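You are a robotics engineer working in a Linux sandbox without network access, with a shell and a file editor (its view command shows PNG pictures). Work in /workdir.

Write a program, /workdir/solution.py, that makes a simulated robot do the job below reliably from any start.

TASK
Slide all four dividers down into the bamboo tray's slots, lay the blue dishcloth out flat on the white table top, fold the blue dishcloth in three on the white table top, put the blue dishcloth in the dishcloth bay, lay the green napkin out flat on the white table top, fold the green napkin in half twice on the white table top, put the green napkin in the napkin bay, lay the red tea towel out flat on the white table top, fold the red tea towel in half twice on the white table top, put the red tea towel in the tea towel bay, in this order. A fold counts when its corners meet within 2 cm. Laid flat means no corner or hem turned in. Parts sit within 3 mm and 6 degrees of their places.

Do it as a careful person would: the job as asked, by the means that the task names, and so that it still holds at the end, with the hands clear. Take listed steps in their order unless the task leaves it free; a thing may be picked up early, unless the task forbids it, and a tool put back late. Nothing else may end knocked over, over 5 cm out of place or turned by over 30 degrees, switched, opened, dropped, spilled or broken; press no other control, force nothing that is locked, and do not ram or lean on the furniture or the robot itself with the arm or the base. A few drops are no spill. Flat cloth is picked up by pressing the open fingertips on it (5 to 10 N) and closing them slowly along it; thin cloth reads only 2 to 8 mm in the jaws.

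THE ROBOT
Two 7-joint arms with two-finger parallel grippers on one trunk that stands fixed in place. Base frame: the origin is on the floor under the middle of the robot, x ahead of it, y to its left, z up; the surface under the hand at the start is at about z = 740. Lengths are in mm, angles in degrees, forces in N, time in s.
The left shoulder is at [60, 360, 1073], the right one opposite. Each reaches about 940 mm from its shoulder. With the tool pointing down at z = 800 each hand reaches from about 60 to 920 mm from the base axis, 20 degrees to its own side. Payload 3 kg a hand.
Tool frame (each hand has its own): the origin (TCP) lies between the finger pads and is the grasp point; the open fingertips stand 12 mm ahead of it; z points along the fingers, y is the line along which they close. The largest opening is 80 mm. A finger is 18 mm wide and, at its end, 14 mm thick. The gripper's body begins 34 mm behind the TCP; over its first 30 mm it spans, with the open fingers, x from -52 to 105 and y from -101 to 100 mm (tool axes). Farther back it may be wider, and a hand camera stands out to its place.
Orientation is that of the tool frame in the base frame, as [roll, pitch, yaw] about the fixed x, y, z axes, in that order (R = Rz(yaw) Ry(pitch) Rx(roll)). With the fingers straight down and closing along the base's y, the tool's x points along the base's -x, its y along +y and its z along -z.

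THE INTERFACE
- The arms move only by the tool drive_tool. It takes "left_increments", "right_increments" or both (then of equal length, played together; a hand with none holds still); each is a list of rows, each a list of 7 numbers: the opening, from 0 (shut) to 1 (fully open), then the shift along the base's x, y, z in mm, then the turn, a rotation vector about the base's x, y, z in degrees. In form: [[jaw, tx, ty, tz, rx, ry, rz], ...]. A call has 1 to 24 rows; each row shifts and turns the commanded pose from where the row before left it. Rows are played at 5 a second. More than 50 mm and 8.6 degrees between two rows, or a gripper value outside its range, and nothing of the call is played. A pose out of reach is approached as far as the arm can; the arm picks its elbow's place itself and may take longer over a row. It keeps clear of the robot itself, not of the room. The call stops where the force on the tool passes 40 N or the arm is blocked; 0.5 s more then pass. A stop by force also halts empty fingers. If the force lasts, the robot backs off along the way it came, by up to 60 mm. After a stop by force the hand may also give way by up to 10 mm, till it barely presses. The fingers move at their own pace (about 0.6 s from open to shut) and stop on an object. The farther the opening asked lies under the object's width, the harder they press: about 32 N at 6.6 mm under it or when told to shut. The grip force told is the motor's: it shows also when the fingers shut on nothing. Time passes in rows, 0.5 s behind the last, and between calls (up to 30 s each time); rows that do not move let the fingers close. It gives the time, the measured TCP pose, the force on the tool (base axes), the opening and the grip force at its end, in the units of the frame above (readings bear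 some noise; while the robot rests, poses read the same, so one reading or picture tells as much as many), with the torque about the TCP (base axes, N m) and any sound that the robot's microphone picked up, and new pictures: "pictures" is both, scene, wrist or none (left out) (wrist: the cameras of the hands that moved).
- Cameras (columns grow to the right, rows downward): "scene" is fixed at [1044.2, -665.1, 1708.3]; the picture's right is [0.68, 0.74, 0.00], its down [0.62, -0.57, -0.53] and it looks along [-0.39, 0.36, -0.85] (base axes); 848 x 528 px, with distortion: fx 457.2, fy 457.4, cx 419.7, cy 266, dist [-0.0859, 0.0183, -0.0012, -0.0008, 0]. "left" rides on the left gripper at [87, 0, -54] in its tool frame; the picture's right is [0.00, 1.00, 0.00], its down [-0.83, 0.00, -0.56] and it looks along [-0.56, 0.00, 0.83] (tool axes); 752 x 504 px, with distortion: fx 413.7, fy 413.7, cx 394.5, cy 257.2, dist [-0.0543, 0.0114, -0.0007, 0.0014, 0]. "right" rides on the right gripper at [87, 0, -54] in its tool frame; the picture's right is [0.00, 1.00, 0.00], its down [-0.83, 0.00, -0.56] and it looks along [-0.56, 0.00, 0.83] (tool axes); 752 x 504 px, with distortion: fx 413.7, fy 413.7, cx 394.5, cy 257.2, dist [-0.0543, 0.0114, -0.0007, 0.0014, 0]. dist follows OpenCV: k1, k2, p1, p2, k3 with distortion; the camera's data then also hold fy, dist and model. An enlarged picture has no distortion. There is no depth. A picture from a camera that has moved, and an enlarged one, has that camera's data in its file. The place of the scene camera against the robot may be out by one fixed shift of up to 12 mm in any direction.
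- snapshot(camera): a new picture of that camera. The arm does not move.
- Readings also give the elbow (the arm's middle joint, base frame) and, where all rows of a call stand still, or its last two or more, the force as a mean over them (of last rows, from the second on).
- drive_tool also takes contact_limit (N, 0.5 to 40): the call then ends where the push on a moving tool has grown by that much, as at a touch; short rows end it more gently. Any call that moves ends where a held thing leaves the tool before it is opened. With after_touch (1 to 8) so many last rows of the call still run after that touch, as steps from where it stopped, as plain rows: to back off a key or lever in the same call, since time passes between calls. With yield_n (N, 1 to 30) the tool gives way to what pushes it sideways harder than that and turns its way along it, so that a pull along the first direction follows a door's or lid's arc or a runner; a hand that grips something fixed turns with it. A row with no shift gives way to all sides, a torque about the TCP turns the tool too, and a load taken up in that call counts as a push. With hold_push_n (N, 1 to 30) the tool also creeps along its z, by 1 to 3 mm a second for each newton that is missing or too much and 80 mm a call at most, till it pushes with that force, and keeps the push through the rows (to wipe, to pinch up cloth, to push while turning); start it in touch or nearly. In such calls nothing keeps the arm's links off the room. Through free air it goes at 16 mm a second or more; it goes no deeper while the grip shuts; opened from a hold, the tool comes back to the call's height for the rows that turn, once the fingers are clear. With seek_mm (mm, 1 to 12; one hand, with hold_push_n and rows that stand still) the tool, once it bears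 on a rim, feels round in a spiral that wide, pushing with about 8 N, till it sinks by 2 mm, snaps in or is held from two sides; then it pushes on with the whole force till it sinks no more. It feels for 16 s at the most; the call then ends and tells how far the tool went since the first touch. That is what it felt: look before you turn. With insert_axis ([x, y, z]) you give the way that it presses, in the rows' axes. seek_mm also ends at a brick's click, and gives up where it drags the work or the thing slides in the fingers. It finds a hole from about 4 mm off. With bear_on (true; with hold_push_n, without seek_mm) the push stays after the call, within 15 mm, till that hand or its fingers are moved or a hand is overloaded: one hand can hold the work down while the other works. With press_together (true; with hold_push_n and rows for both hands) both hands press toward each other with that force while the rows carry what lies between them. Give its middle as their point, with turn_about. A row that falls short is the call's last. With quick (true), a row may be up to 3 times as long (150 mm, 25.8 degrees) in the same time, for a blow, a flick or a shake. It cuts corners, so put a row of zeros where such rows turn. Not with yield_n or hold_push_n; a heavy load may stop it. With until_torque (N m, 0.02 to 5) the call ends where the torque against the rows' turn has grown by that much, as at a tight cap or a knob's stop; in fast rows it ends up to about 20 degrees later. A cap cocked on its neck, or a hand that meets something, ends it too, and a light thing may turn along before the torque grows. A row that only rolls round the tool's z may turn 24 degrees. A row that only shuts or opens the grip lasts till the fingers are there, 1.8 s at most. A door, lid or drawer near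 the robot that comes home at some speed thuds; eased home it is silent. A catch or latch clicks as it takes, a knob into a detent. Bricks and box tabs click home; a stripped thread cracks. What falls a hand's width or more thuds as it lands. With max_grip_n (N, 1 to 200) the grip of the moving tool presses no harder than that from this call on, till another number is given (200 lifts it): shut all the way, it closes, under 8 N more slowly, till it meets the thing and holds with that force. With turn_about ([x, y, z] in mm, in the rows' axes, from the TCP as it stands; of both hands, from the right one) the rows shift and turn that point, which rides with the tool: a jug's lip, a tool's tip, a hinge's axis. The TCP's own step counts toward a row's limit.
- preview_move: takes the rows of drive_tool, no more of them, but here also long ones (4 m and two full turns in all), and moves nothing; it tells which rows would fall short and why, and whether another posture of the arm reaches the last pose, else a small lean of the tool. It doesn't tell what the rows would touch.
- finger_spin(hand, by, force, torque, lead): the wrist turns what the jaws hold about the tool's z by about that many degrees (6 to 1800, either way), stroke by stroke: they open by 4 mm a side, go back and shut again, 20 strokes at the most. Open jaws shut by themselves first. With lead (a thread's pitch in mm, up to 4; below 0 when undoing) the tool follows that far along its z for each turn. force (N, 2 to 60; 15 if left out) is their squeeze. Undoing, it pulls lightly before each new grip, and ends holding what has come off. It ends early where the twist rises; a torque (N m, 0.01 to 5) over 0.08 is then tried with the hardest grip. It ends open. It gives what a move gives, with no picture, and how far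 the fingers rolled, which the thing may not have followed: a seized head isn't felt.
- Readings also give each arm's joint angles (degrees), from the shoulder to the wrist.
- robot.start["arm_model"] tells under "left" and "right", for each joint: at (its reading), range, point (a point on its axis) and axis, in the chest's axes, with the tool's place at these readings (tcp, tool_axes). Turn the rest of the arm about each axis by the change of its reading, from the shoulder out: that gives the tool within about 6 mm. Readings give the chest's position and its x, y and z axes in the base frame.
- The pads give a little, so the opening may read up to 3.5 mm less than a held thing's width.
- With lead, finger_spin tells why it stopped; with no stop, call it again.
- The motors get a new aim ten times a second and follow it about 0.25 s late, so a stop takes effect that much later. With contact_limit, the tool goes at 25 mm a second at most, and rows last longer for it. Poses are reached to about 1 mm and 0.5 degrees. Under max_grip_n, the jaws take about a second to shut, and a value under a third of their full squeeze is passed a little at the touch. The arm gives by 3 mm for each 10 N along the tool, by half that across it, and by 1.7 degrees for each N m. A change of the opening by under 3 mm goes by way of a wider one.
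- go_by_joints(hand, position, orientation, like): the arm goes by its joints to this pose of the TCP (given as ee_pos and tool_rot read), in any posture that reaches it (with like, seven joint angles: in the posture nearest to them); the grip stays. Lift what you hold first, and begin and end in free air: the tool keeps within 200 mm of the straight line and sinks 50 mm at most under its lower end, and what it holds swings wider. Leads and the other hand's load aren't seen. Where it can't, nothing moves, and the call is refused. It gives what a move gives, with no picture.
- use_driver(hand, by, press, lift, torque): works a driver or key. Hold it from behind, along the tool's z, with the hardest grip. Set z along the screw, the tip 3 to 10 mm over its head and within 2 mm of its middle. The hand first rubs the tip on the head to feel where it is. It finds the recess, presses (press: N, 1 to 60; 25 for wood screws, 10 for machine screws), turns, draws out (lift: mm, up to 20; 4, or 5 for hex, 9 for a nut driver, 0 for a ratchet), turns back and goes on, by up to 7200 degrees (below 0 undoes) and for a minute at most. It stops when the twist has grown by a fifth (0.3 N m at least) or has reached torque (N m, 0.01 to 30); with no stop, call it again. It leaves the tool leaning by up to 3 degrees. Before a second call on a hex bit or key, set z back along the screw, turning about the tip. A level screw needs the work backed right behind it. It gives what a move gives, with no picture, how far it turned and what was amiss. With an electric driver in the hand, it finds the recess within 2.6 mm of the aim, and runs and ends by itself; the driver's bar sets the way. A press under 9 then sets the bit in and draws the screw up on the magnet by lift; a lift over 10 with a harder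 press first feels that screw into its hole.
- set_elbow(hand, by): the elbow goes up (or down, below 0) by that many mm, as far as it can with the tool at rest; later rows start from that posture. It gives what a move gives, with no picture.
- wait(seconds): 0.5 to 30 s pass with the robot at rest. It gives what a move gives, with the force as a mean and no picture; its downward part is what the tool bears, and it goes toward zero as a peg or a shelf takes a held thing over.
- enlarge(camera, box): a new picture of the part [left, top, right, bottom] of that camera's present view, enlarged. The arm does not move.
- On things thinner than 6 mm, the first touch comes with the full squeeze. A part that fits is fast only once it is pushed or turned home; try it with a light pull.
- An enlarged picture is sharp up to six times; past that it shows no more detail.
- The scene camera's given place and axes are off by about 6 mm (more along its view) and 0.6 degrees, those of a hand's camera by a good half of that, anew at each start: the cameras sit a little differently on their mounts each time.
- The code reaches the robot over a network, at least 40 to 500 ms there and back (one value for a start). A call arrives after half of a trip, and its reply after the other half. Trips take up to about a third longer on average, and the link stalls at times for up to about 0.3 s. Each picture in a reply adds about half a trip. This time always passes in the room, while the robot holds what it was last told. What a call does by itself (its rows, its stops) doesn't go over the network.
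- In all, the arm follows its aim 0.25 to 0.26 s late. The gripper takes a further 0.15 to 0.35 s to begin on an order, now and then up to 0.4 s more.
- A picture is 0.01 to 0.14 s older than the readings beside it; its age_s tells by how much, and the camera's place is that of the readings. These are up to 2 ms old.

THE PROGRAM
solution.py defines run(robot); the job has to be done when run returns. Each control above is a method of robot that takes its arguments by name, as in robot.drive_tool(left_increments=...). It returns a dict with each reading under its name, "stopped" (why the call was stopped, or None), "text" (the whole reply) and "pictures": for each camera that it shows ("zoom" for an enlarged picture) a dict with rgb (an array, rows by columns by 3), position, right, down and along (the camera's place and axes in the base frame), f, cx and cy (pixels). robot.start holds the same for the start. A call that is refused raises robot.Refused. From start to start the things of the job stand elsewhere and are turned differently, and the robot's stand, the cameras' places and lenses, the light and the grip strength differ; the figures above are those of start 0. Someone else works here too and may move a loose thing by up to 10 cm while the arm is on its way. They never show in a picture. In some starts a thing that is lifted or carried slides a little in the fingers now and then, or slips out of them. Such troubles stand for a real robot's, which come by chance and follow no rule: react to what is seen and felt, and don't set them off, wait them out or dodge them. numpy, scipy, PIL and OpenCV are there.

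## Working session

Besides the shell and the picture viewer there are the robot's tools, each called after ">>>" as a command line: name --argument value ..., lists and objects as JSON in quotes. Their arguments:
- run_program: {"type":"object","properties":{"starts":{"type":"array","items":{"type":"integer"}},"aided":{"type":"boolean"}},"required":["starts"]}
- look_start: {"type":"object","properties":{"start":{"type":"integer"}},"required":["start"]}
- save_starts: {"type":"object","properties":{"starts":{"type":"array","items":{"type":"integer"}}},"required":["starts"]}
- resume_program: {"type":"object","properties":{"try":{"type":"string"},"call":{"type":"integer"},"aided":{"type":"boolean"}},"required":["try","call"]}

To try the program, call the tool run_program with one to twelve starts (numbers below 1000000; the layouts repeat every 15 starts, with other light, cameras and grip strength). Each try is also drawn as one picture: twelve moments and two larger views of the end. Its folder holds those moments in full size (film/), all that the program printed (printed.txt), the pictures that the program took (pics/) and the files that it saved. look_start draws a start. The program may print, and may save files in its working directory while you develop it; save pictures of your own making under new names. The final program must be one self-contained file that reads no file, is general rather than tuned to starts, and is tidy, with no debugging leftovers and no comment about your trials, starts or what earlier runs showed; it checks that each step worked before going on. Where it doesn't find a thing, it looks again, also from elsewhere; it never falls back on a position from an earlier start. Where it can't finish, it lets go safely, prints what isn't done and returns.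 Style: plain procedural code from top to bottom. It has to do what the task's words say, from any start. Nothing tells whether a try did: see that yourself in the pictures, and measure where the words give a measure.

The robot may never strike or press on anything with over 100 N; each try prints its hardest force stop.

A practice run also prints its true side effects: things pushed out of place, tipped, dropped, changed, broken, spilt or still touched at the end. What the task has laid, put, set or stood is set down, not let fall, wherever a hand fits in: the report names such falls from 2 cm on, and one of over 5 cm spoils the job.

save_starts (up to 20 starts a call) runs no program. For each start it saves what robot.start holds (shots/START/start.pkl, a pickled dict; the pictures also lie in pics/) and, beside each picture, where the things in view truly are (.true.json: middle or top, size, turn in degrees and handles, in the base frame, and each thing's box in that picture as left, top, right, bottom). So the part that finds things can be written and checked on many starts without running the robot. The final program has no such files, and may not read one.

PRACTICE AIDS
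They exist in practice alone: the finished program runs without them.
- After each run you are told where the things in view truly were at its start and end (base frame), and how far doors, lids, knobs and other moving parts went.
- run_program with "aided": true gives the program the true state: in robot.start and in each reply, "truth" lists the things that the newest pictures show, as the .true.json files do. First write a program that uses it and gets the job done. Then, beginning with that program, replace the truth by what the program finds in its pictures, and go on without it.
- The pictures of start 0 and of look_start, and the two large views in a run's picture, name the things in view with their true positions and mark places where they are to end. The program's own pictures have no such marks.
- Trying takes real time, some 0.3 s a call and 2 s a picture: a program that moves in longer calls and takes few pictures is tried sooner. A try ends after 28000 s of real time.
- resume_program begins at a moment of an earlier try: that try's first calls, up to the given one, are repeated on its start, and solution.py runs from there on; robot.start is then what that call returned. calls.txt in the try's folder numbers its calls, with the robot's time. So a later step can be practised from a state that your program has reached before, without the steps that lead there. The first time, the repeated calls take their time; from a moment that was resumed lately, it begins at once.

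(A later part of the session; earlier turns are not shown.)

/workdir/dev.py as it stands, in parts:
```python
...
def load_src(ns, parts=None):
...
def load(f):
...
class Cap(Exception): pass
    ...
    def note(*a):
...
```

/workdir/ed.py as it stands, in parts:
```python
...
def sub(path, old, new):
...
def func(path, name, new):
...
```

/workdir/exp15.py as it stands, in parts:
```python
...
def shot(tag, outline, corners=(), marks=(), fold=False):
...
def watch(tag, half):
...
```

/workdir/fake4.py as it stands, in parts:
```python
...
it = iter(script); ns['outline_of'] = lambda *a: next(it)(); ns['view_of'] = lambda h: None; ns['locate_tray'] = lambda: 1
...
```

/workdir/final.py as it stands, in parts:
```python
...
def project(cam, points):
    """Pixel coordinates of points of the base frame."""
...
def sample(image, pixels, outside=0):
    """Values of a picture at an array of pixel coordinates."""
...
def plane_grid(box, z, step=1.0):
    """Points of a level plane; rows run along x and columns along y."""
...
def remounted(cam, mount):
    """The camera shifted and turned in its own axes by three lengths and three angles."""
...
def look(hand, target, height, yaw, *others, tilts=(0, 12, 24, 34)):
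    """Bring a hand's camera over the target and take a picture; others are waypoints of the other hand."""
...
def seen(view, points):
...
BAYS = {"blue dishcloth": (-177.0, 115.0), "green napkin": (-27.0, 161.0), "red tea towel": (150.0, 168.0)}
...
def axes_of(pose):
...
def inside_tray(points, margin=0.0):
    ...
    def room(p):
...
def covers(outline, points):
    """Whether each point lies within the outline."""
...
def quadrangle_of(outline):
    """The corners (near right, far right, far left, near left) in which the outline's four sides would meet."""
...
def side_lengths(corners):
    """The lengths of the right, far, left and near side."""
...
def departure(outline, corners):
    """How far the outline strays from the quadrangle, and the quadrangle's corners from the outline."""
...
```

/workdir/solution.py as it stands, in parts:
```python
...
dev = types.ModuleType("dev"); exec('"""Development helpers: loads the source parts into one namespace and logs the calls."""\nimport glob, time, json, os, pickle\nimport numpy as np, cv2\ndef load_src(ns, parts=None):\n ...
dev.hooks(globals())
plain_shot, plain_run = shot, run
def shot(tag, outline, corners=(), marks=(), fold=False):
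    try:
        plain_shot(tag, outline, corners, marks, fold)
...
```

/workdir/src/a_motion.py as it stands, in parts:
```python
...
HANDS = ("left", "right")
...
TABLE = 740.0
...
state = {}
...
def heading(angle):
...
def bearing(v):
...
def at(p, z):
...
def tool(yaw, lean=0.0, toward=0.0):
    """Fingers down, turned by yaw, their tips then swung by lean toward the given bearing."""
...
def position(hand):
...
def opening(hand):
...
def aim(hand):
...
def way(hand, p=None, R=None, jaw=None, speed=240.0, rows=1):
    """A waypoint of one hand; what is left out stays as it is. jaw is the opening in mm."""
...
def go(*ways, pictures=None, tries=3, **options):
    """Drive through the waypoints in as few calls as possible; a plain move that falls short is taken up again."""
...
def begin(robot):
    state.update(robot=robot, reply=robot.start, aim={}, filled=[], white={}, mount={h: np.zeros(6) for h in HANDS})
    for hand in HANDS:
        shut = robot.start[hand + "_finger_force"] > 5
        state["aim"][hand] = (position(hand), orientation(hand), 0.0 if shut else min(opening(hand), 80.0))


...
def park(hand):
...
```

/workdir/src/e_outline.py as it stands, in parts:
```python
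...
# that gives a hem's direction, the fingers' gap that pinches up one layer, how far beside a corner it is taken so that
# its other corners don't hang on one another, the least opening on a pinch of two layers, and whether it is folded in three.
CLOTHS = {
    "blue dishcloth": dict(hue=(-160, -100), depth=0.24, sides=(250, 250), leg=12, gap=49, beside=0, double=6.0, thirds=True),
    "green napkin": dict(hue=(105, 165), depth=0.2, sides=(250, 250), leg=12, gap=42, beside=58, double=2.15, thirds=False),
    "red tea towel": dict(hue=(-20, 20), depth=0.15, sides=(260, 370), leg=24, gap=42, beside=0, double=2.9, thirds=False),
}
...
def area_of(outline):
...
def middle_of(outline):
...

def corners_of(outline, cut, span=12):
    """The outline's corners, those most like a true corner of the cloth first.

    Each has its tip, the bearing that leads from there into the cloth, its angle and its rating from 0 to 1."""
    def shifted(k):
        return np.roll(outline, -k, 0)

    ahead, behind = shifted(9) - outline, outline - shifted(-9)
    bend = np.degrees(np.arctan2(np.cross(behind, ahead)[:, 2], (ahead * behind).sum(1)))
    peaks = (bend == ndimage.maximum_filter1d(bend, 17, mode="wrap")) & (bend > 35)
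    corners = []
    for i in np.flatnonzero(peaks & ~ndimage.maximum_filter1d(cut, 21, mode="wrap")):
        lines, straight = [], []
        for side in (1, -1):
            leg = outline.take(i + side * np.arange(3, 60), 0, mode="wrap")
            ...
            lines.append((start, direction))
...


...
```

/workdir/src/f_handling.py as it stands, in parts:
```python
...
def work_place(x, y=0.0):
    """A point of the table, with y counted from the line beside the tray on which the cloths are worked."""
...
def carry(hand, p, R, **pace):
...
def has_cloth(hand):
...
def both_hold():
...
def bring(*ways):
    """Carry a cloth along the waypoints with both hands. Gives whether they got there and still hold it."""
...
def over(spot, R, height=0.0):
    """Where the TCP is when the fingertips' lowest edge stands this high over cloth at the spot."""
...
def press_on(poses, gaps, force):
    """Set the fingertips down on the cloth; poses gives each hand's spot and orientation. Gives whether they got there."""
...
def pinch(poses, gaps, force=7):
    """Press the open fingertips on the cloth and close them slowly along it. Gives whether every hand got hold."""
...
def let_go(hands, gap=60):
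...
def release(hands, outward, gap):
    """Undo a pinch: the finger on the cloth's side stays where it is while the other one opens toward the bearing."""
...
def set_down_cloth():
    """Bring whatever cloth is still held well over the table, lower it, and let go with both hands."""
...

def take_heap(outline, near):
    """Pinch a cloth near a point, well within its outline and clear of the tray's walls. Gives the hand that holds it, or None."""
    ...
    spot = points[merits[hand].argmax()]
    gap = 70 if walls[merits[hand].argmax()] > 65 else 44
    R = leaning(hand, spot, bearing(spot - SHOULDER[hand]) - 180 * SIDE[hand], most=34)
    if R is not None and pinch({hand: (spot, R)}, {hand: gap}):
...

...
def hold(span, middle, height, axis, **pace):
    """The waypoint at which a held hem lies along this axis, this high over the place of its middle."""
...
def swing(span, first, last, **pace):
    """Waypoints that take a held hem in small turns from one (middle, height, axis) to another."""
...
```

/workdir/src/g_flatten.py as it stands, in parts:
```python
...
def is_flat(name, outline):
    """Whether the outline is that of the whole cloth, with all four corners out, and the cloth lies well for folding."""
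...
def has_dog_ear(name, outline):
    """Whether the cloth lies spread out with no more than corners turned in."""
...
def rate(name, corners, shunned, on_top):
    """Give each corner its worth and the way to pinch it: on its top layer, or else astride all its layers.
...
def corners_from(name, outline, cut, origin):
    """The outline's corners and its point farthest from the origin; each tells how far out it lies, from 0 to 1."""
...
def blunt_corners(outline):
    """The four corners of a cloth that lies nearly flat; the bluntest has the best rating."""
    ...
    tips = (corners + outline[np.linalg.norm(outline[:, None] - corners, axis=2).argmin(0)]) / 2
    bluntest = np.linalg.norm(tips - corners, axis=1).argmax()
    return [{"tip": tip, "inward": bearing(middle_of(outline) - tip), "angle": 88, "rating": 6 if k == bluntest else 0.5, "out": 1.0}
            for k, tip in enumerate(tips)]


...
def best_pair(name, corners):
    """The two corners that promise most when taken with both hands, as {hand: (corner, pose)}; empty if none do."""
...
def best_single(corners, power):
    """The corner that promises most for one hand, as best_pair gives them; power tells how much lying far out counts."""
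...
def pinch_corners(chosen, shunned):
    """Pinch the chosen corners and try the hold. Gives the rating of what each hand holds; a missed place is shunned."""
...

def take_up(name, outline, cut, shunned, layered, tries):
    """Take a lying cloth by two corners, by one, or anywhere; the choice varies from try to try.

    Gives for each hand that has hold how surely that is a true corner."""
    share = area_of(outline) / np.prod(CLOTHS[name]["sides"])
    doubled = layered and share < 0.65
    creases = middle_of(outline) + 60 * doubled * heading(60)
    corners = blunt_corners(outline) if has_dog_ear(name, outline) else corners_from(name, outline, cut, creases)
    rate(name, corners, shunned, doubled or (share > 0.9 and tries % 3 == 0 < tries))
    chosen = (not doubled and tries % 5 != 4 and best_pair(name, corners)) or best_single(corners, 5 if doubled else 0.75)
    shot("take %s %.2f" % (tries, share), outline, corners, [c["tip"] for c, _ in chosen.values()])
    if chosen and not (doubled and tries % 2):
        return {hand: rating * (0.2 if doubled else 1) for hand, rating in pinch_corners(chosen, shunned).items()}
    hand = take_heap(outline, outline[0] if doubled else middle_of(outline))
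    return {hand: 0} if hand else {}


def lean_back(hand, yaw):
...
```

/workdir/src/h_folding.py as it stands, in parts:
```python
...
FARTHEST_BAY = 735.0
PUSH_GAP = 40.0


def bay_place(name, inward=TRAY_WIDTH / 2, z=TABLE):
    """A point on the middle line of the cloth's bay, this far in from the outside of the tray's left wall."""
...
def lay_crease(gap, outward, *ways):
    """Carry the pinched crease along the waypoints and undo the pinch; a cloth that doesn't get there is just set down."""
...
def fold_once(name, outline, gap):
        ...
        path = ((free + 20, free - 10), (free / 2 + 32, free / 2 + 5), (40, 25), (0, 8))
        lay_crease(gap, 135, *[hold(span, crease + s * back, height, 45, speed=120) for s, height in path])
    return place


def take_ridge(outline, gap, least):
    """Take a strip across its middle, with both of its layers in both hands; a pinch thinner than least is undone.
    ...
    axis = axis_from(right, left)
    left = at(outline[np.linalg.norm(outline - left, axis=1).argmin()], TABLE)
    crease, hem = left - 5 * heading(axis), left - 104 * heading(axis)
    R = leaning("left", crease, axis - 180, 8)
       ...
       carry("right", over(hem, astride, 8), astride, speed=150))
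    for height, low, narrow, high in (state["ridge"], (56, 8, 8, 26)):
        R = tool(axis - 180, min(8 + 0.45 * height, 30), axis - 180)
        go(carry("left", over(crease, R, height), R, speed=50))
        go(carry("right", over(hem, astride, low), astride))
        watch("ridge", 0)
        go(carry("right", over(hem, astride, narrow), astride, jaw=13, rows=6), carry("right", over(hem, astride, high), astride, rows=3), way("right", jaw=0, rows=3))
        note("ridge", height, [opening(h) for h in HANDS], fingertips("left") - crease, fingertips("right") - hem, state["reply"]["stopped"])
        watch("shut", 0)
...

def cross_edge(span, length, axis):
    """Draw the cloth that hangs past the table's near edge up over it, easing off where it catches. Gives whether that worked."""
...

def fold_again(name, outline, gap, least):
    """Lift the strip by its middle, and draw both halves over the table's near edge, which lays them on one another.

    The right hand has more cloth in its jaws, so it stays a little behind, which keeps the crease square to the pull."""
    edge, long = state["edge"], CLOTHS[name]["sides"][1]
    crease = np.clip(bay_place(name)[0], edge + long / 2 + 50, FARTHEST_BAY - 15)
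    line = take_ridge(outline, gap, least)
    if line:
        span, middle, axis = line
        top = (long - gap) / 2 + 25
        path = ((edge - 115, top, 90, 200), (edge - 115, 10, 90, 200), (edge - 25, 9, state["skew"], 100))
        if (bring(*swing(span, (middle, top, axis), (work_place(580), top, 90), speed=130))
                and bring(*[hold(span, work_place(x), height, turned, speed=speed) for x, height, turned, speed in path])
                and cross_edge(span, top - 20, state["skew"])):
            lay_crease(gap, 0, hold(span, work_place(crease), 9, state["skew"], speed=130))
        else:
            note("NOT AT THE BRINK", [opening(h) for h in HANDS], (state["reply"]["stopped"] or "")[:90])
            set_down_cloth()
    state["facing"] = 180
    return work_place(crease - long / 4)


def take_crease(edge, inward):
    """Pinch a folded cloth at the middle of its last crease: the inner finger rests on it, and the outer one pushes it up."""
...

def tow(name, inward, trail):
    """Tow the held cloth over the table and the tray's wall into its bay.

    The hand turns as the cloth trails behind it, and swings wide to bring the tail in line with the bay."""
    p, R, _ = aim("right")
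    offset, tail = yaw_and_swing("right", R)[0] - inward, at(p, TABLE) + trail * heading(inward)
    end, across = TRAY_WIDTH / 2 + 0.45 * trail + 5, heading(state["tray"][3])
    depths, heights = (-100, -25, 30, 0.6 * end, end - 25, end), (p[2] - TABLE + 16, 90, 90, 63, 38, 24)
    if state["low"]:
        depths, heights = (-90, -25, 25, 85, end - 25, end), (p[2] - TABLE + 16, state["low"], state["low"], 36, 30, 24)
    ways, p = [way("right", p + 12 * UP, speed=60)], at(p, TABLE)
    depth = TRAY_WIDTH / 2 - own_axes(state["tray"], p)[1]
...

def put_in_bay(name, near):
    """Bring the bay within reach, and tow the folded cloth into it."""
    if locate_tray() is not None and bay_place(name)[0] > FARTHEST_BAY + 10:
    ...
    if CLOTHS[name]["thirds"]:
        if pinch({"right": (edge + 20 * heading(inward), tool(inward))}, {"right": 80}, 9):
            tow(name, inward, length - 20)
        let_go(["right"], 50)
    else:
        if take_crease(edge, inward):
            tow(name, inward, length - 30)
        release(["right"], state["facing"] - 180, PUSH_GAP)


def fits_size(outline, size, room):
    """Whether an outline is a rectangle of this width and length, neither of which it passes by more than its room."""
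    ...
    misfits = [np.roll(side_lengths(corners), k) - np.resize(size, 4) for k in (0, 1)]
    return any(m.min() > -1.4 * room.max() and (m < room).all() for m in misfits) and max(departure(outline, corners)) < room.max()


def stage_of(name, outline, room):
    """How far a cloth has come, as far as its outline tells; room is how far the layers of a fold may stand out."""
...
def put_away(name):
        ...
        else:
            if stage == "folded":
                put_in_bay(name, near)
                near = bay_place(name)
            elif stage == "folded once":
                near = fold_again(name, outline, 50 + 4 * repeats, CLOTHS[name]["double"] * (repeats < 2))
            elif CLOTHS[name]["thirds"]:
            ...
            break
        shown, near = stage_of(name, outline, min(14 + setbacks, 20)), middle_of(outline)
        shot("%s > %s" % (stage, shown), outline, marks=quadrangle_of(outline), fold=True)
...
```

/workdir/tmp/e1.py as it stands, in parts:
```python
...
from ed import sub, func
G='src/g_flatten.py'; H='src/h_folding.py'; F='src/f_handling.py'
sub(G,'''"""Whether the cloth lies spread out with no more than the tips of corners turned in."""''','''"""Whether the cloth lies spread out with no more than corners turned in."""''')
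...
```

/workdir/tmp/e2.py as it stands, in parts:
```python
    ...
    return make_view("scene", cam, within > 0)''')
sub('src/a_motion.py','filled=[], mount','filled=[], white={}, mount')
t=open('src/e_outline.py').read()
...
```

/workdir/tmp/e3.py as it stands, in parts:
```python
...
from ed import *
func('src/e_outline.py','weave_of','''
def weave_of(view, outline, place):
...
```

View /workdir/tmp/m.png

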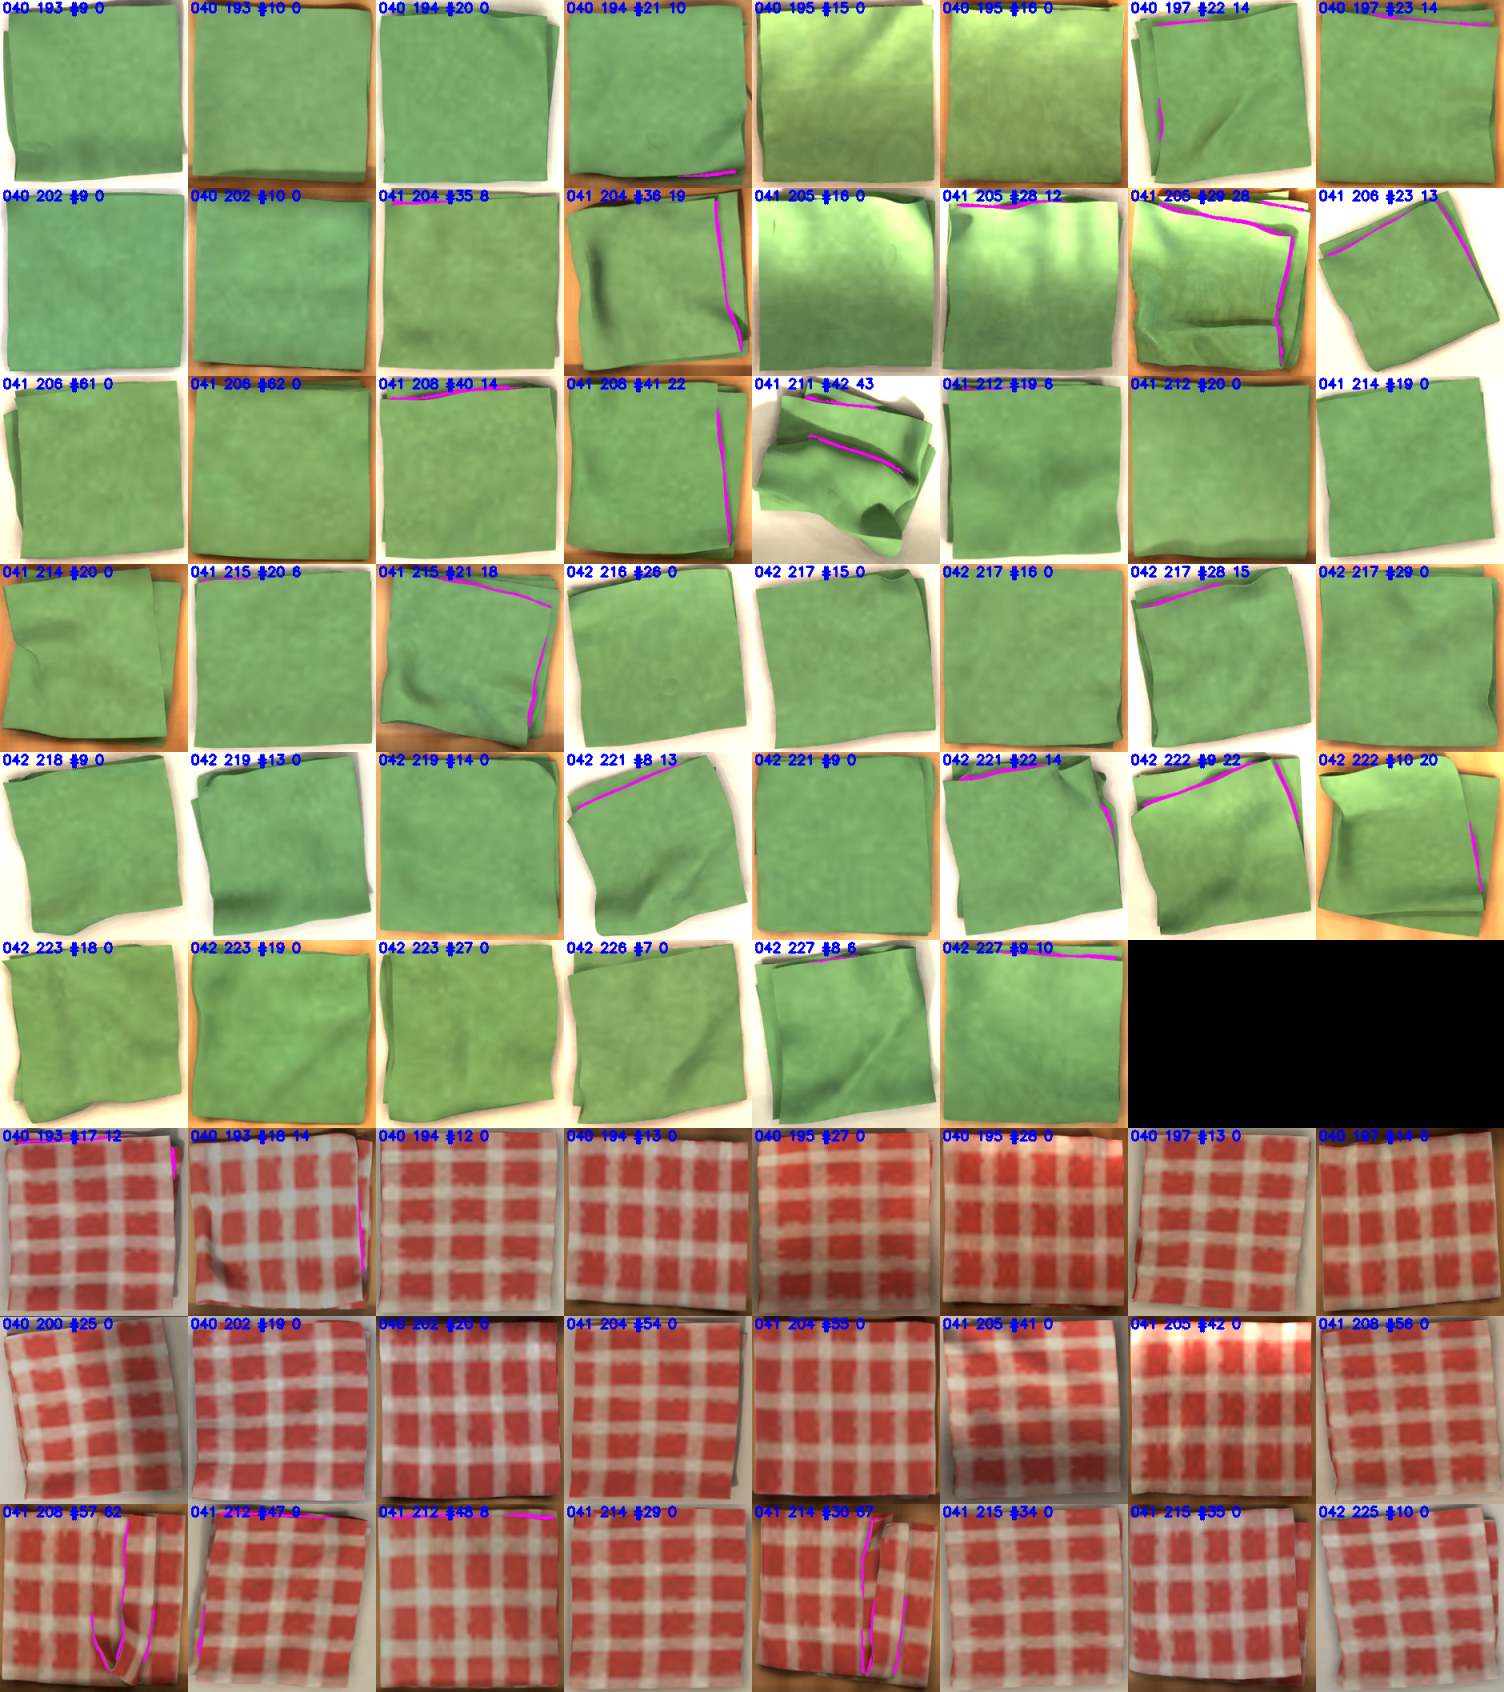

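```bash
cd /workdir && cat > tmp/seam3.py <<'EOF'
import sys,cv2,numpy as np,pickle
from scipy import ndimage
sys.path.insert(0,'/workdir')
import dev
dev.load_src(globals())
for tag,cloth,stage,zoom,outline in sorted(pickle.load(open('tmp/seam.pkl','rb')),key=lambda i:i[1:3]):
    if stage=='folded > folded': continue
    low,high=outline.min(0)-4,outline.max(0)+4
    grid=plane_grid((low[0],high[0],low[1],high[1]),outline[0,2],0.5)
    depths=ndimage.distance_transform_edt(covers(outline,grid))/2
    rgb=sample(zoom['rgb'],project(zoom,grid))
    light=np.log(cv2.GaussianBlur(np.float32(rgb.max(2))+4,(0,0),0.8))
    dark=cv2.morphologyEx(light,cv2.MORPH_BLACKHAT,cv2.getStructuringElement(cv2.MORPH_ELLIPSE,(7,7)))
    out=[]
    for thr in (0.04,0.03,0.022,0.016):
        lab,n=ndimage.label((dark>thr)&(depths>4),np.ones((3,3)))
        out.append(round(max([depths[lab==k].max() for k,s in enumerate(ndimage.find_objects(lab),1) if np.hypot(*lab[s].shape)>70],default=0)))
    q=quadrangle_of(outline)
    sys.stdout.write('%s %s %s %s %s %s\n'%(tag,cloth[0],stage[-3:],out,side_lengths(q).round().astype(int),np.round(departure(outline,q)).astype(int)))
EOF
python3 tmp/seam3.py; for d in runs/041_start*; do awk '/CLOTH/{c=$4} c=="blue" && /flat > |folded > /' $d/notes.txt | sed -E 's/.*shot [0-9]+ //; s/area [0-9]+ at \[[^]]*\]//; s/\.[0-9]?//g' | tr '\n' '|'; echo; done
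```

```text
040 193 #10 g bay [0, 0, 0, 0] [124 123 125 125] [2 3]
040 194 #21 g bay [10, 10, 10, 10] [120 122 137 124] [4 6]
040 195 #16 g bay [0, 0, 0, 0] [123 123 124 122] [1 2]
040 197 #23 g bay [14, 14, 14, 14] [127 127 130 127] [2 4]
040 202 #10 g bay [0, 0, 0, 0] [124 123 124 127] [1 2]
041 204 #36 g bay [19, 19, 19, 19] [124 126 125 130] [4 4]
041 205 #29 g bay [28, 28, 37, 37] [117 128 129 143] [6 8]
041 206 #62 g bay [0, 0, 0, 0] [126 128 134 125] [4 7]
041 208 #41 g bay [22, 22, 22, 22] [124 124 128 134] [6 7]
041 212 #20 g bay [0, 0, 0, 0] [127 124 127 128] [2 4]
041 214 #20 g bay [0, 0, 0, 0] [122 122 130 132] [6 8]
041 215 #21 g bay [18, 18, 18, 18] [114 120 131 124] [7 9]
042 217 #16 g bay [0, 0, 0, 0] [125 124 129 125] [4 6]
042 217 #29 g bay [0, 0, 0, 0] [122 126 130 123] [6 8]
042 219 #14 g bay [0, 0, 0, 0] [123 124 129 124] [4 5]
042 221 #9 g bay [0, 9, 9, 9] [124 125 129 131] [4 6]
042 222 #10 g bay [20, 24, 24, 24] [118 123 149 125] [14 18]
042 223 #19 g bay [0, 0, 0, 0] [128 123 123 129] [3 5]
042 227 #9 g bay [10, 10, 10, 10] [127 125 128 127] [1 2]
040 193 #9 g ded [0, 0, 0, 0] [130 127 128 134] [6 8]
040 194 #20 g ded [0, 9, 9, 9] [137 120 125 138] [ 9 11]
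040 195 #15 g ded [0, 0, 0, 0] [124 123 129 126] [3 3]
040 197 #22 g ded [14, 14, 48, 50] [134 126 132 134] [6 7]
040 202 #9 g ded [0, 0, 0, 0] [129 123 126 123] [2 3]
041 204 #35 g ded [8, 8, 8, 8] [132 125 130 125] [2 2]
041 205 #16 g ded [0, 0, 0, 0] [133 126 130 129] [5 7]
041 205 #28 g ded [12, 12, 12, 12] [139 122 132 128] [5 6]
041 206 #23 g ded [13, 13, 13, 13] [128 124 126 134] [7 7]
041 206 #61 g ded [0, 10, 10, 10] [130 124 129 140] [11 13]
041 208 #40 g ded [14, 14, 14, 14] [140 123 131 128] [6 7]
041 211 #42 g ded [43, 43, 43, 43] [ 99 131 106 132] [ 9 11]
041 212 #19 g ded [6, 6, 6, 6] [136 125 130 130] [5 7]
041 214 #19 g ded [0, 0, 0, 0] [131 123 132 128] [3 4]
041 215 #20 g ded [6, 6, 6, 6] [129 124 130 125] [2 3]
042 216 #26 g ded [0, 0, 0, 0] [128 125 131 127] [5 8]
042 217 #15 g ded [0, 0, 0, 0] [129 121 128 131] [ 7 10]
042 217 #28 g ded [15, 15, 15, 15] [130 123 128 126] [4 5]
042 218 #9 g ded [0, 0, 0, 0] [138 116 128 133] [5 5]
042 219 #13 g ded [0, 0, 0, 0] [132 121 131 132] [5 7]
042 221 #8 g ded [13, 13, 13, 13] [130 118 128 121] [6 9]
042 221 #22 g ded [14, 14, 14, 14] [138 124 122 120] [8 8]
042 222 #9 g ded [22, 22, 22, 22] [133 118 130 140] [6 8]
042 223 #18 g ded [0, 0, 0, 0] [141 117 124 121] [6 5]
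042 223 #27 g ded [0, 0, 0, 8] [143 118 125 128] [5 6]
042 226 #7 g ded [0, 13, 13, 13] [144 120 128 117] [5 6]
042 227 #8 g ded [6, 9, 12, 13] [132 126 131 129] [4 6]
040 193 #18 r bay [14, 15, 15, 15] [123 176 134 193] [5 7]
040 194 #13 r bay [0, 0, 0, 0] [131 184 132 184] [ 7 10]
040 195 #28 r bay [0, 0, 0, 0] [130 187 135 183] [7 9]
040 197 #14 r bay [0, 0, 0, 0] [133 191 135 187] [3 5]
040 202 #20 r bay [0, 0, 0, 0] [131 184 130 182] [2 3]
041 204 #55 r bay [0, 0, 0, 0] [134 187 135 188] [2 3]
041 205 #42 r bay [0, 0, 0, 0] [130 188 134 188] [6 9]
041 208 #57 r bay [62, 62, 62, 66] [133 182 130 186] [ 8 13]
041 212 #48 r bay [8, 8, 8, 8] [134 187 133 190] [5 6]
041 214 #30 r bay [67, 67, 67, 67] [130 183 137 190] [7 8]
041 215 #35 r bay [0, 18, 18, 19] [124 176 138 187] [ 8 10]
040 193 #17 r ded [12, 12, 12, 12] [198 127 191 140] [6 9]
040 194 #12 r ded [0, 0, 0, 0] [189 129 188 134] [ 9 12]
040 195 #27 r ded [0, 0, 0, 0] [187 129 191 133] [ 8 11]
040 197 #13 r ded [0, 0, 0, 0] [190 134 196 135] [5 7]
040 200 #25 r ded [0, 0, 0, 0] [187 131 193 134] [6 8]
040 202 #19 r ded [0, 0, 0, 0] [185 128 191 136] [5 7]
041 204 #54 r ded [0, 0, 0, 0] [192 133 193 140] [4 6]
041 205 #41 r ded [0, 0, 0, 0] [194 130 192 136] [ 9 12]
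041 208 #56 r ded [0, 0, 0, 0] [190 132 191 136] [ 9 14]
041 212 #47 r ded [9, 9, 9, 9] [196 135 192 133] [7 9]
041 214 #29 r ded [0, 0, 0, 0] [191 133 191 136] [3 6]
041 215 #34 r ded [0, 0, 0, 0] [187 127 189 135] [ 8 12]
042 225 #10 r ded [0, 8, 9, 9] [192 128 196 149] [ 9 15]
flat > folded  [ 77 261  97 254] [ 8 11]|folded > crumpled  [ 85 270  90 261 ] [12 17]|flat > crumpled  [ 75 255  99 258] [4 5 ]|flat > folded  [ 94 253  96  254] [4 6]|folded > in its bay  [ 78 252  97 258] [5 7]|
flat > folded  [ 80  253  83 257] [5 4]|folded > in its bay  [ 74 263  82 257] [5 7]|
flat > crumpled  [ 78 256  99 252] [6  7]|flat > folded  [ 94 261  89  249] [6  8]|folded > in its bay  [ 78 260  99 254] [5 7]|
flat > folded  [ 82 258   84 260 ] [3 4]|folded > in its bay  [ 78  265  87 258] [ 9 12]|
flat > folded  [ 80 256  82 259] [4 6]|folded > in its bay  [ 81 258  92 256] [4 7 ]|
flat > folded  [ 92 256  83 256] [ 6 10]|folded > in its bay  [ 90 255  85 248] [ 8 13]|
flat > folded  [ 79 255  87 260] [7 6]|folded > in its bay  [ 76 263  83 257] [ 8 10 ]|
flat > folded  [ 82 260   83 257 ] [2 4 ]|folded > in its bay  [ 66 266  92 254] [9 9]|
flat > folded  [ 80 256  84 256] [4 5]|folded > in its bay  [ 77 263   87  255] [10 11]|
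flat > crumpled  [ 78 258 100 255] [5 7]|flat > folded  [ 82 255  81 255] [3 4]|folded > in its bay  [ 85 263  87 257] [10 12]|
flat > folded  [ 92 255   92 257 ] [3 5]|folded > in its bay  [ 90 259  93 249] [5  7]|
flat > folded  [ 81 257  82  258] [4 5]|folded > in its bay  [ 78 260   84 254] [4  5]|
```

```bash
cd /workdir && for d in runs/041_start*; do tail -1 $d/calls.log | cut -c1-32; done; ls -l --time-style=full-iso runs/041_start204/{film.png,pics/000_scene.png} runs/041_start210/film.png runs/041_start213/film.png | cut -c30-; nproc; cp -r src old/src_1900; cat > tmp/e99.py <<'EOF'
import sys; sys.path.insert(0,'/workdir')
from ed import sub, func
H='src/h_folding.py'; G='src/g_flatten.py'; F='src/f_handling.py'; E='src/e_outline.py'; A='src/a_motion.py'; I='src/i_run.py'
sub(H,'PUSH_GAP = 40.0\n','FARTHEST_CREASE = 675.0\nSKEWED = 86.0\n')
sub(H,'in (state["ridge"], (56, 8, 8, 26)):','in ((50, 38), (56, 26)):')
sub(H,'for height, low, narrow, high in','for height, lifted in')
sub(H,'''        go(carry("right", over(hem, astride, low), astride))
        watch("ridge", 0)
        go(carry("right", over(hem, astride, narrow), astride, jaw=13, rows=6), carry("right", over(hem, astride, high), astride, rows=3), way("right", jaw=0, rows=3))
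''','''        watch("ridge", 0)
        go(way("right", jaw=13, rows=6), carry("right", over(hem, astride, lifted), astride, rows=3), way("right", jaw=0, rows=3))
''')
func(H,'cross_edge','''def cross_edge(span, length):
    """Draw the cloth that hangs past the table's near edge up over it, easing off where it catches. Gives whether that worked."""
    for _ in range(4):
        if not go(hold(span, work_place(state["edge"] + length), 12, SKEWED, speed=100), contact_limit=4)["stopped"]:
            return both_hold()
        note("CAUGHT", position("right"), [state["reply"][h + "_force"] for h in HANDS], state["reply"]["stopped"][:90])
        if not bring(hold(span, work_place(max(position("right")[0] - 35, state["edge"] - 30)), 32, SKEWED, speed=80)):
            break
    return False
''')
func(H,'fold_again','''def fold_again(name, outline, gap, least):
    """Lift the strip by its middle, and draw both halves over the table's near edge, which lays them on one another.

    The right hand has more cloth in its jaws, so it stays a little behind, which keeps the crease square to the pull."""
    edge, long = state["edge"], CLOTHS[name]["sides"][1]
    crease = max(FARTHEST_CREASE, edge + long / 2 + 20)
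    line = take_ridge(outline, gap, least)
    if line:
        span, middle, axis = line
        top = (long - gap) / 2 + 25
        path = ((edge - 115, top, 90, 200), (edge - 115, 22, 90, 200), (edge - 30, 24, SKEWED, 100))
        if (bring(*swing(span, (middle, top, axis), (work_place(580), top, 90), speed=130))
                and bring(*[hold(span, work_place(x), height, turned, speed=speed) for x, height, turned, speed in path])
                and cross_edge(span, top - 20)):
            lay_crease(gap, 0, hold(span, work_place(crease), 9, SKEWED, speed=130))
        else:
            note("NOT AT THE BRINK", [opening(h) for h in HANDS], (state["reply"]["stopped"] or "")[:90])
            set_down_cloth()
    return work_place(crease - long / 4)
''')
sub(H,'''for s, height in path])
    return place
''','''for s, height in path])
    state["facing"] = 180
    return place
''')
func(H,'take_crease','''def take_crease(edge, inward, gap):
    """Pinch a folded cloth at the middle of its last crease: the inner finger rests on it, and the outer one pushes it up."""
    if press_on({"right": (edge + (gap / 2 - 8) * heading(inward), tool(inward - 90))}, {"right": gap}, 3):
        steps = ((0, gap - 5, 1), (gap / 2 - 6, 0, 7), (gap / 2 - 4, 0, 1), (gap / 2 - 4, 0, 2))
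        note("resting", position("right")[2], state["reply"]["right_tool_rot"])
        go(*[way("right", aim("right")[0] + shift * heading(inward), jaw=jaw, rows=rows) for shift, jaw, rows in steps], hold_push_n=3)
    note("pushed", position("right")[2], opening("right"), state["reply"]["stopped"])
    watch("pushed", 0)
    return has_cloth("right")
''')
sub(H,'def tow(name, inward, trail):','def tow(name, inward, trail, dip):')
sub(H,'''and swings wide to bring the tail in line with the bay."""''','''and swings wide to bring the tail in line with the bay.
    dip tells how far past the wall it has sunk to what height."""''')
sub(H,'''    depths, heights = (-100, -25, 30, 0.6 * end, end - 25, end), (p[2] - TABLE + 16, 90, 90, 63, 38, 24)
    if state["low"]:
        depths, heights = (-90, -25, 25, 85, end - 25, end), (p[2] - TABLE + 16, state["low"], state["low"], 36, 30, 24)
''','''    depths, heights = zip((-95, p[2] - TABLE + 16), (-25, 90), (28, 90), dip, (end - 25, min(dip[1] - 7, 38)), (end, 24))
''')
sub(H,'def put_in_bay(name, near):','def put_in_bay(name, near, gap, least):')
sub(H,'''and tow the folded cloth into it."""''','''and tow the folded cloth into it; a pinch on a crease that is thinner than least is undone."""''')
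sub(H,'''        if pinch({"right": (edge + 20 * heading(inward), tool(inward))}, {"right": 80}, 9):
            tow(name, inward, length - 20)
        let_go(["right"], 50)
    else:
        if take_crease(edge, inward):
            tow(name, inward, length - 30)
        release(["right"], state["facing"] - 180, PUSH_GAP)
''','''        if pinch({"right": (edge + 20 * heading(inward), tool(inward))}, {"right": gap}, 9):
            tow(name, inward, length - 20, (160, 63))
        let_go(["right"], 50)
    else:
        if take_crease(nearest_on(outline, edge), inward, gap) and opening("right") > least:
            tow(name, inward, length - 30, (88, 37))
        release(["right"], state["facing"] - 180, gap)
''')
sub(H,'''    left = at(outline[np.linalg.norm(outline - left, axis=1).argmin()], TABLE)
''','''    left = nearest_on(outline, left)
''')
sub(E,'''def corners_of(outline''','''def nearest_on(outline, p):
    return at(outline[np.linalg.norm(outline - p, axis=1).argmin()], TABLE)


def corners_of(outline''')
sub(H,'m.min() > -1.4 * room.max() and','m.min() > -room.max() - 3 and')
func(H,'stage_of','''def stray_hem(outline):
    """How far inside a folded cloth's outline the edge of a layer lies; from the side of the hems it shows as a thin dark line."""
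    view = look("right", middle_of(outline) + 90 * heading(90 if inside_tray(outline).any() else 180), 400, 180, park("left"))
    size = np.array(view["valid"].shape[::-1])
    half = size * min(0.62 * np.ptp(outline, axis=0).max() + 45, 0.49 * size[0]) / size[0]
    centre = np.clip(project(view, middle_of(outline)), half, size - half)
    zoom = state["robot"].enlarge(camera="right", box=[int(v) for v in (*(centre - half), *(centre + half))])["pictures"]["zoom"]
    low, high = outline.min(0) - 4, outline.max(0) + 4
    grid = plane_grid((low[0], high[0], low[1], high[1]), outline[0, 2], 0.5)
    depths = ndimage.distance_transform_edt(covers(outline, grid)) / 2 * seen(view, grid)
    light = np.float32(sample(zoom["rgb"], project(remounted(zoom, state["mount"]["right"]), grid)).max(2)) + 4
    shade = cv2.morphologyEx(np.log(cv2.GaussianBlur(light, (0, 0), 0.8)), cv2.MORPH_BLACKHAT,
                             cv2.getStructuringElement(cv2.MORPH_ELLIPSE, (7, 7)))
    lines, _ = ndimage.label((shade > 0.033) & (depths > 4), np.ones((3, 3)))
    long = [k for k, box in enumerate(ndimage.find_objects(lines), 1) if math.hypot(*lines[box].shape) > 70]
    return depths[np.isin(lines, long)].max(initial=0)


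def is_folded(name, outline, room):
    """Whether the cloth has the size that its last fold gives it, and no layer has slipped or turned back."""
    short, long = CLOTHS[name]["sides"]
    if CLOTHS[name]["thirds"]:
        return fits_size(outline, (short / 3 + 1, long + 4), room)
    return fits_size(outline, (short / 2 + 1, long / 2 + 1), room) and stray_hem(outline) < min(room + 1, 20)


def stage_of(name, outline, room):
    """How far a cloth has come; room is how far the layers of a fold may stand out."""
    short, long = CLOTHS[name]["sides"]
    if inside_tray(outline).any():
        in_bay = (np.abs((outline - bay_place(name)) @ axes_of(state["tray"]))[:, :2] < [BAYS[name][1] / 2 + 8, 156]).all()
        return "in its bay" if in_bay and is_folded(name, outline, room + 1) else "crumpled"
    if is_folded(name, outline, room):
        return "folded"
    if fits_size(outline, (short / 2, long), (room / 2, room + 2)):
        return "folded once"
    return "flat" if is_flat(name, outline) else "crumpled"
''')
sub(H,'''            if stage == "folded":
                put_in_bay(name, near)
''','''            least = CLOTHS[name]["double"] * (repeats < 2)
            if stage == "folded":
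                put_in_bay(name, near, min(CLOTHS[name]["tow"] + 5 * repeats, 80), least)
''')
sub(H,'50 + 4 * repeats, CLOTHS[name]["double"] * (repeats < 2))','50 + 4 * repeats, least)')
sub(H,'min(14 + setbacks, 20)','min(17 + setbacks, 20)')
sub(E,'double=6.0, thirds','double=6.0, tow=80, thirds'); sub(E,'double=2.15, thirds','double=2.15, tow=35, thirds'); sub(E,'double=2.9, thirds','double=2.9, tow=40, thirds')
sub(E,'''the least opening on a pinch of two layers, and whether it is folded in three.''','''the least opening on a pinch of two layers, the fingers' gap that takes it
# when it is folded, and whether it is folded in three.''')
sub(A,'filled=[], white={}','filled=[], facing=180, white={}')
sub(F,'def take_heap(outline, near):','def take_heap(outline, near, gap=70):')
sub(F,'    gap = 70 if walls[merits[hand].argmax()] > 65 else 44\n','    gap = min(gap, 70 if walls[merits[hand].argmax()] > 65 else 46)\n')
sub(G,'''    bluntest = np.linalg.norm(tips - corners, axis=1).argmax()
    return [{"tip": tip, "inward": bearing(middle_of(outline) - tip), "angle": 88, "rating": 6 if k == bluntest else 0.5, "out": 1.0}
            for k, tip in enumerate(tips)]
''','''    lacks = np.linalg.norm(tips - corners, axis=1)
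    return [{"tip": tip, "inward": bearing(middle_of(outline) - tip), "angle": 88, "out": 1.0,
             "rating": max(6, 3 * lack - 24) if lack == lacks.max() else 0.5} for tip, lack in zip(tips, lacks)]
''')
func(G,'take_up','''def take_up(name, outline, cut, shunned, layered, tries):
    """Take a lying cloth by two corners, by one, or anywhere; the choice varies from try to try.

    A folded cloth is taken by its top layer, where the hems lie. Gives for each hand that has hold how surely that is a true corner."""
    share, middle, hems = area_of(outline) / np.prod(CLOTHS[name]["sides"]), middle_of(outline), heading(state["facing"] + 55)
    doubled = layered and share < 0.65
    folded = doubled and not tries
    corners = blunt_corners(outline) if has_dog_ear(name, outline) else corners_from(name, outline, cut, middle - 60 * folded * hems)
    rate(name, corners, shunned, (doubled and (share > 0.3 or tries % 3 == 0)) or (share > 0.9 and tries % 3 == 0 < tries))
    chosen = (not doubled and tries % 5 != 4 and best_pair(name, corners)) or best_single(corners, 5 if folded else 0.75)
    shot("take %s %.2f" % (tries, share), outline, corners, [c["tip"] for c, _ in chosen.values()])
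    if chosen and not (doubled and tries % 3 == 2 and not shunned):
        return {hand: rating * (0.2 if doubled else 1) for hand, rating in pinch_corners(chosen, shunned).items()}
    hand = take_heap(outline, middle + 150 * hems, CLOTHS[name]["gap"] + 5 * len(shunned)) if doubled else take_heap(outline, middle)
    shunned.append(middle)
    return {hand: 0} if hand else {}
''')
EOF
python3 tmp/e99.py && cat fake4.py && cat build.py
```

```text
695 real 3117 sim 1748.8 drive_t
552 real 2410 sim 1323.0 drive_t
840 real 3708 sim 1948.9 drive_t
850 real 3811 sim 1994.8 drive_t
717 real 3079 sim 1761.2 drive_t
780 real 3357 sim 1983.5 drive_t
802 real 3154 sim 1949.5 drive_t
704 real 3445 sim 1955.7 drive_t
683 real 2718 sim 1587.0 drive_t
789 real 3454 sim 1926.7 drive_t
460 real 1844 sim 1060.6 drive_t
498 real 2008 sim 1133.9 drive_t
228 1970-01-01 00:00:00.000000000 +0000 runs/041_start204/film.png
683 1970-01-01 00:00:00.000000000 +0000 runs/041_start204/pics/000_scene.png
218 1970-01-01 00:00:00.000000000 +0000 runs/041_start210/film.png
172 1970-01-01 00:00:00.000000000 +0000 runs/041_start213/film.png
2
"""Kinematic dry run of the cloth stage on scripted outlines: catches crashes, rows out of reach and hands too close."""
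import sys, os, glob, fake, numpy as np, dev, cv2
from scipy.spatial.transform import Rotation
os.makedirs('/workdir/tmp/dry', exist_ok=True); os.chdir('/workdir/tmp/dry')
ns = {}; dev.load_src(ns); dev.hooks(ns, False); st = ns['state']; h_ = ns['heading']
name = list(ns['CLOTHS'])[int(sys.argv[1])]; ty = float(sys.argv[2]); portrait = len(sys.argv) > 3
f = fake.Fake('/workdir/runs/027_start90', 0, lambda s, h: 3.2); d = f.drive_tool
taut = []
def drive(**kw):
    if kw.get('contact_limit') == 2.5:
        want = taut.pop(0); now = f.r['left_ee_pos'][1] - f.r['right_ee_pos'][1]; e = (want + 8 - now) / 2
        kw['left_increments'] = [[0, 0, e / 4, 0, 0, 0, 0]] * 4; kw['right_increments'] = [[0, 0, -e / 4, 0, 0, 0, 0]] * 4
    for h in ('left', 'right'):
        p = np.array(f.r[h + '_ee_pos']); R = Rotation.from_euler('xyz', f.r[h + '_tool_rot'], degrees=True); worst = (0,); lean = (0,); low = (999,)
        for row in kw.get(h + '_increments', []):
            p = p + row[1:4]; R = Rotation.from_rotvec(row[4:], degrees=True) * R; M = R.as_matrix()
            m = ns['reach_margin'](h, p, M); l = round(np.degrees(np.arccos(np.clip(-M[2, 2], -1, 1))))
            if m < worst[0]: worst = (m, p.round(), l)
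            if l > lean[0] and row[0] == 0: lean = (l, p.round())
            z = min((p + M @ c)[2] for c in [(x, y, -34) for x in (-32, 32) for y in (-100, 100)] + [(105, y, -34) for y in (-30, 30)])
            if z < low[0]: low = (round(z), p.round(), l)
        if worst[0] < -2: print('   OUT OF REACH', h, worst, sys._getframe(2).f_code.co_name)
        if lean[0] > 30: print('   lean', h, lean, sys._getframe(2).f_code.co_name)
        if low[0] < 755: print('   LOW BODY', h, low, sys._getframe(2).f_code.co_name)
    kw.pop('pictures', None); r = d(**kw); r['left_force'] = r['right_force'] = [0, 0, 7.]
    if kw.get('contact_limit') == 2.5: r['stopped'] = 'taut'
    return r
f.drive_tool = drive; f.wait = lambda **kw: f.r
ns['begin'](f); st.update(edge=460, tray=np.array([752, ty, 740, 0, 0, 0.]), filled=[0, 1, 2, 3]); st['way round'] = 1; st['home'] = st['tray'].copy()
y0 = ns['work_place'](0)[1]
def poly(q):
    q = [np.array([*p[:2], 742.]) for p in q]; n = len(q)
    if np.cross(q[1] - q[0], q[2] - q[1])[2] < 0: q = q[::-1]
    o = np.vstack([np.linspace(q[i], q[(i + 1) % n], int(np.linalg.norm(q[i] - q[(i + 1) % n])), endpoint=False) for i in range(n)])
    return ns['ndimage'].gaussian_filter1d(o, 1.5, axis=0, mode='wrap'), np.zeros(len(o), bool)
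def rect(c, a, la, lb):
    return poly([np.array([*c, 742.]) + sa * la / 2 * h_(a) + sb * lb / 2 * h_(a + 90) for sa, sb in ((-1, -1), (1, -1), (1, 1), (-1, 1))])
a, b = ns['CLOTHS'][name]['sides']; D = np.hypot(a, b); A, B = (b, a) if portrait else (a, b)
def holder(): return [h for h in ns['HANDS'] if ns['has_cloth'](h)][0]
def kite():
    h = holder(); p = ns['position'](h); t = -102 * ns['SIDE'][h]
    return poly([p, p + (D - 20) * h_(t), p + (a - 15) * h_(t + 35 * ns['SIDE'][h])])
def apex():
    h = holder(); p = ns['position'](h); t = ns['SPREAD_AXIS'][h] - 90 - 90 * ns['SIDE'][h]
    return poly([p, p + (D - 40) * h_(t), p + (B - 25) * h_(t - np.degrees(np.arctan2(A, B)) * ns['SIDE'][h])])
taut += [D - 40, B - 35, B - 20]; ns['weave_of'] = lambda *a: 0
line = min(ns['bay_place'](name)[0], 735)
script = [lambda: rect((700, y0 + 300), 20, 110, 130), kite, apex, lambda: rect((455 + (A - 50) / 2, y0), 0, A - 50, B), lambda: rect((490 + (A - 25) / 2, y0), 0, A - 25, B), lambda: rect((455 + (A - 50) / 2, y0), 0, A - 50, B),
          lambda: rect(((533 if name[0] == 'b' else 473 if portrait else 492) + A / 2, y0), 1, A, B)]
if name[0] == 'b': script += [lambda: rect((575, y0), 0, 85, 250)] * 2 + [lambda: rect(ns['bay_place'](name)[:2], 0, 85, 250)]
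else: script += [lambda: rect((665, y0 + 20), 45, b, a / 2)] + [lambda: rect((670 - b / 4, y0), 0, b / 2, a / 2)] * 2 + [lambda: rect(ns['bay_place'](name)[:2], 90, b / 2, a / 2)]
it = iter(script); ns['outline_of'] = lambda *a: next(it)(); ns['view_of'] = lambda h: None; ns['locate_tray'] = lambda: 1
ns["holds"] = lambda *a: True; ns["sample"] = lambda *a: np.zeros((3, 3, 3)); ns["project"] = lambda *a: 0; ns["view_of"] = lambda h: {"logs": 0}; cs = [float(os.environ.get("COV", 1)), 1, 1]; ns["share_on_table"] = lambda *a: cs.pop(0); ns["clear_work_area"] = lambda n: None
st.update({"ridge": (70, 28, 28, 48), "skew": 88, "tilt": 3, "push gap": 32, "low": 74})
print(ns['put_away'](name), f.r['right_ee_pos'], st['tray'])
"""Builds the self-contained program from src/, without the development lines."""
import glob, re, sys, ast
text = ''.join(open(f).read() for f in sorted(glob.glob('/workdir/src/*.py')))
text = ''.join(l for l in text.splitlines(True) if not re.match(r'\s*(note|shot|watch|flaw)\(', l))
tree = ast.parse(text)
names = [n.name for n in tree.body if isinstance(n, ast.FunctionDef)] + [t.id for n in tree.body if isinstance(n, ast.Assign) for t in ast.walk(n.targets[0]) if isinstance(t, ast.Name)]
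print('unused:', [n for n in names if len(re.findall(r'\b%s\b' % n, text)) < 2], 'twice:', {n for n in names if names.count(n) > 1}, 'lines', text.count('\n'))
open(sys.argv[1] if len(sys.argv) > 1 else '/workdir/final.py', 'w').write(text)
```

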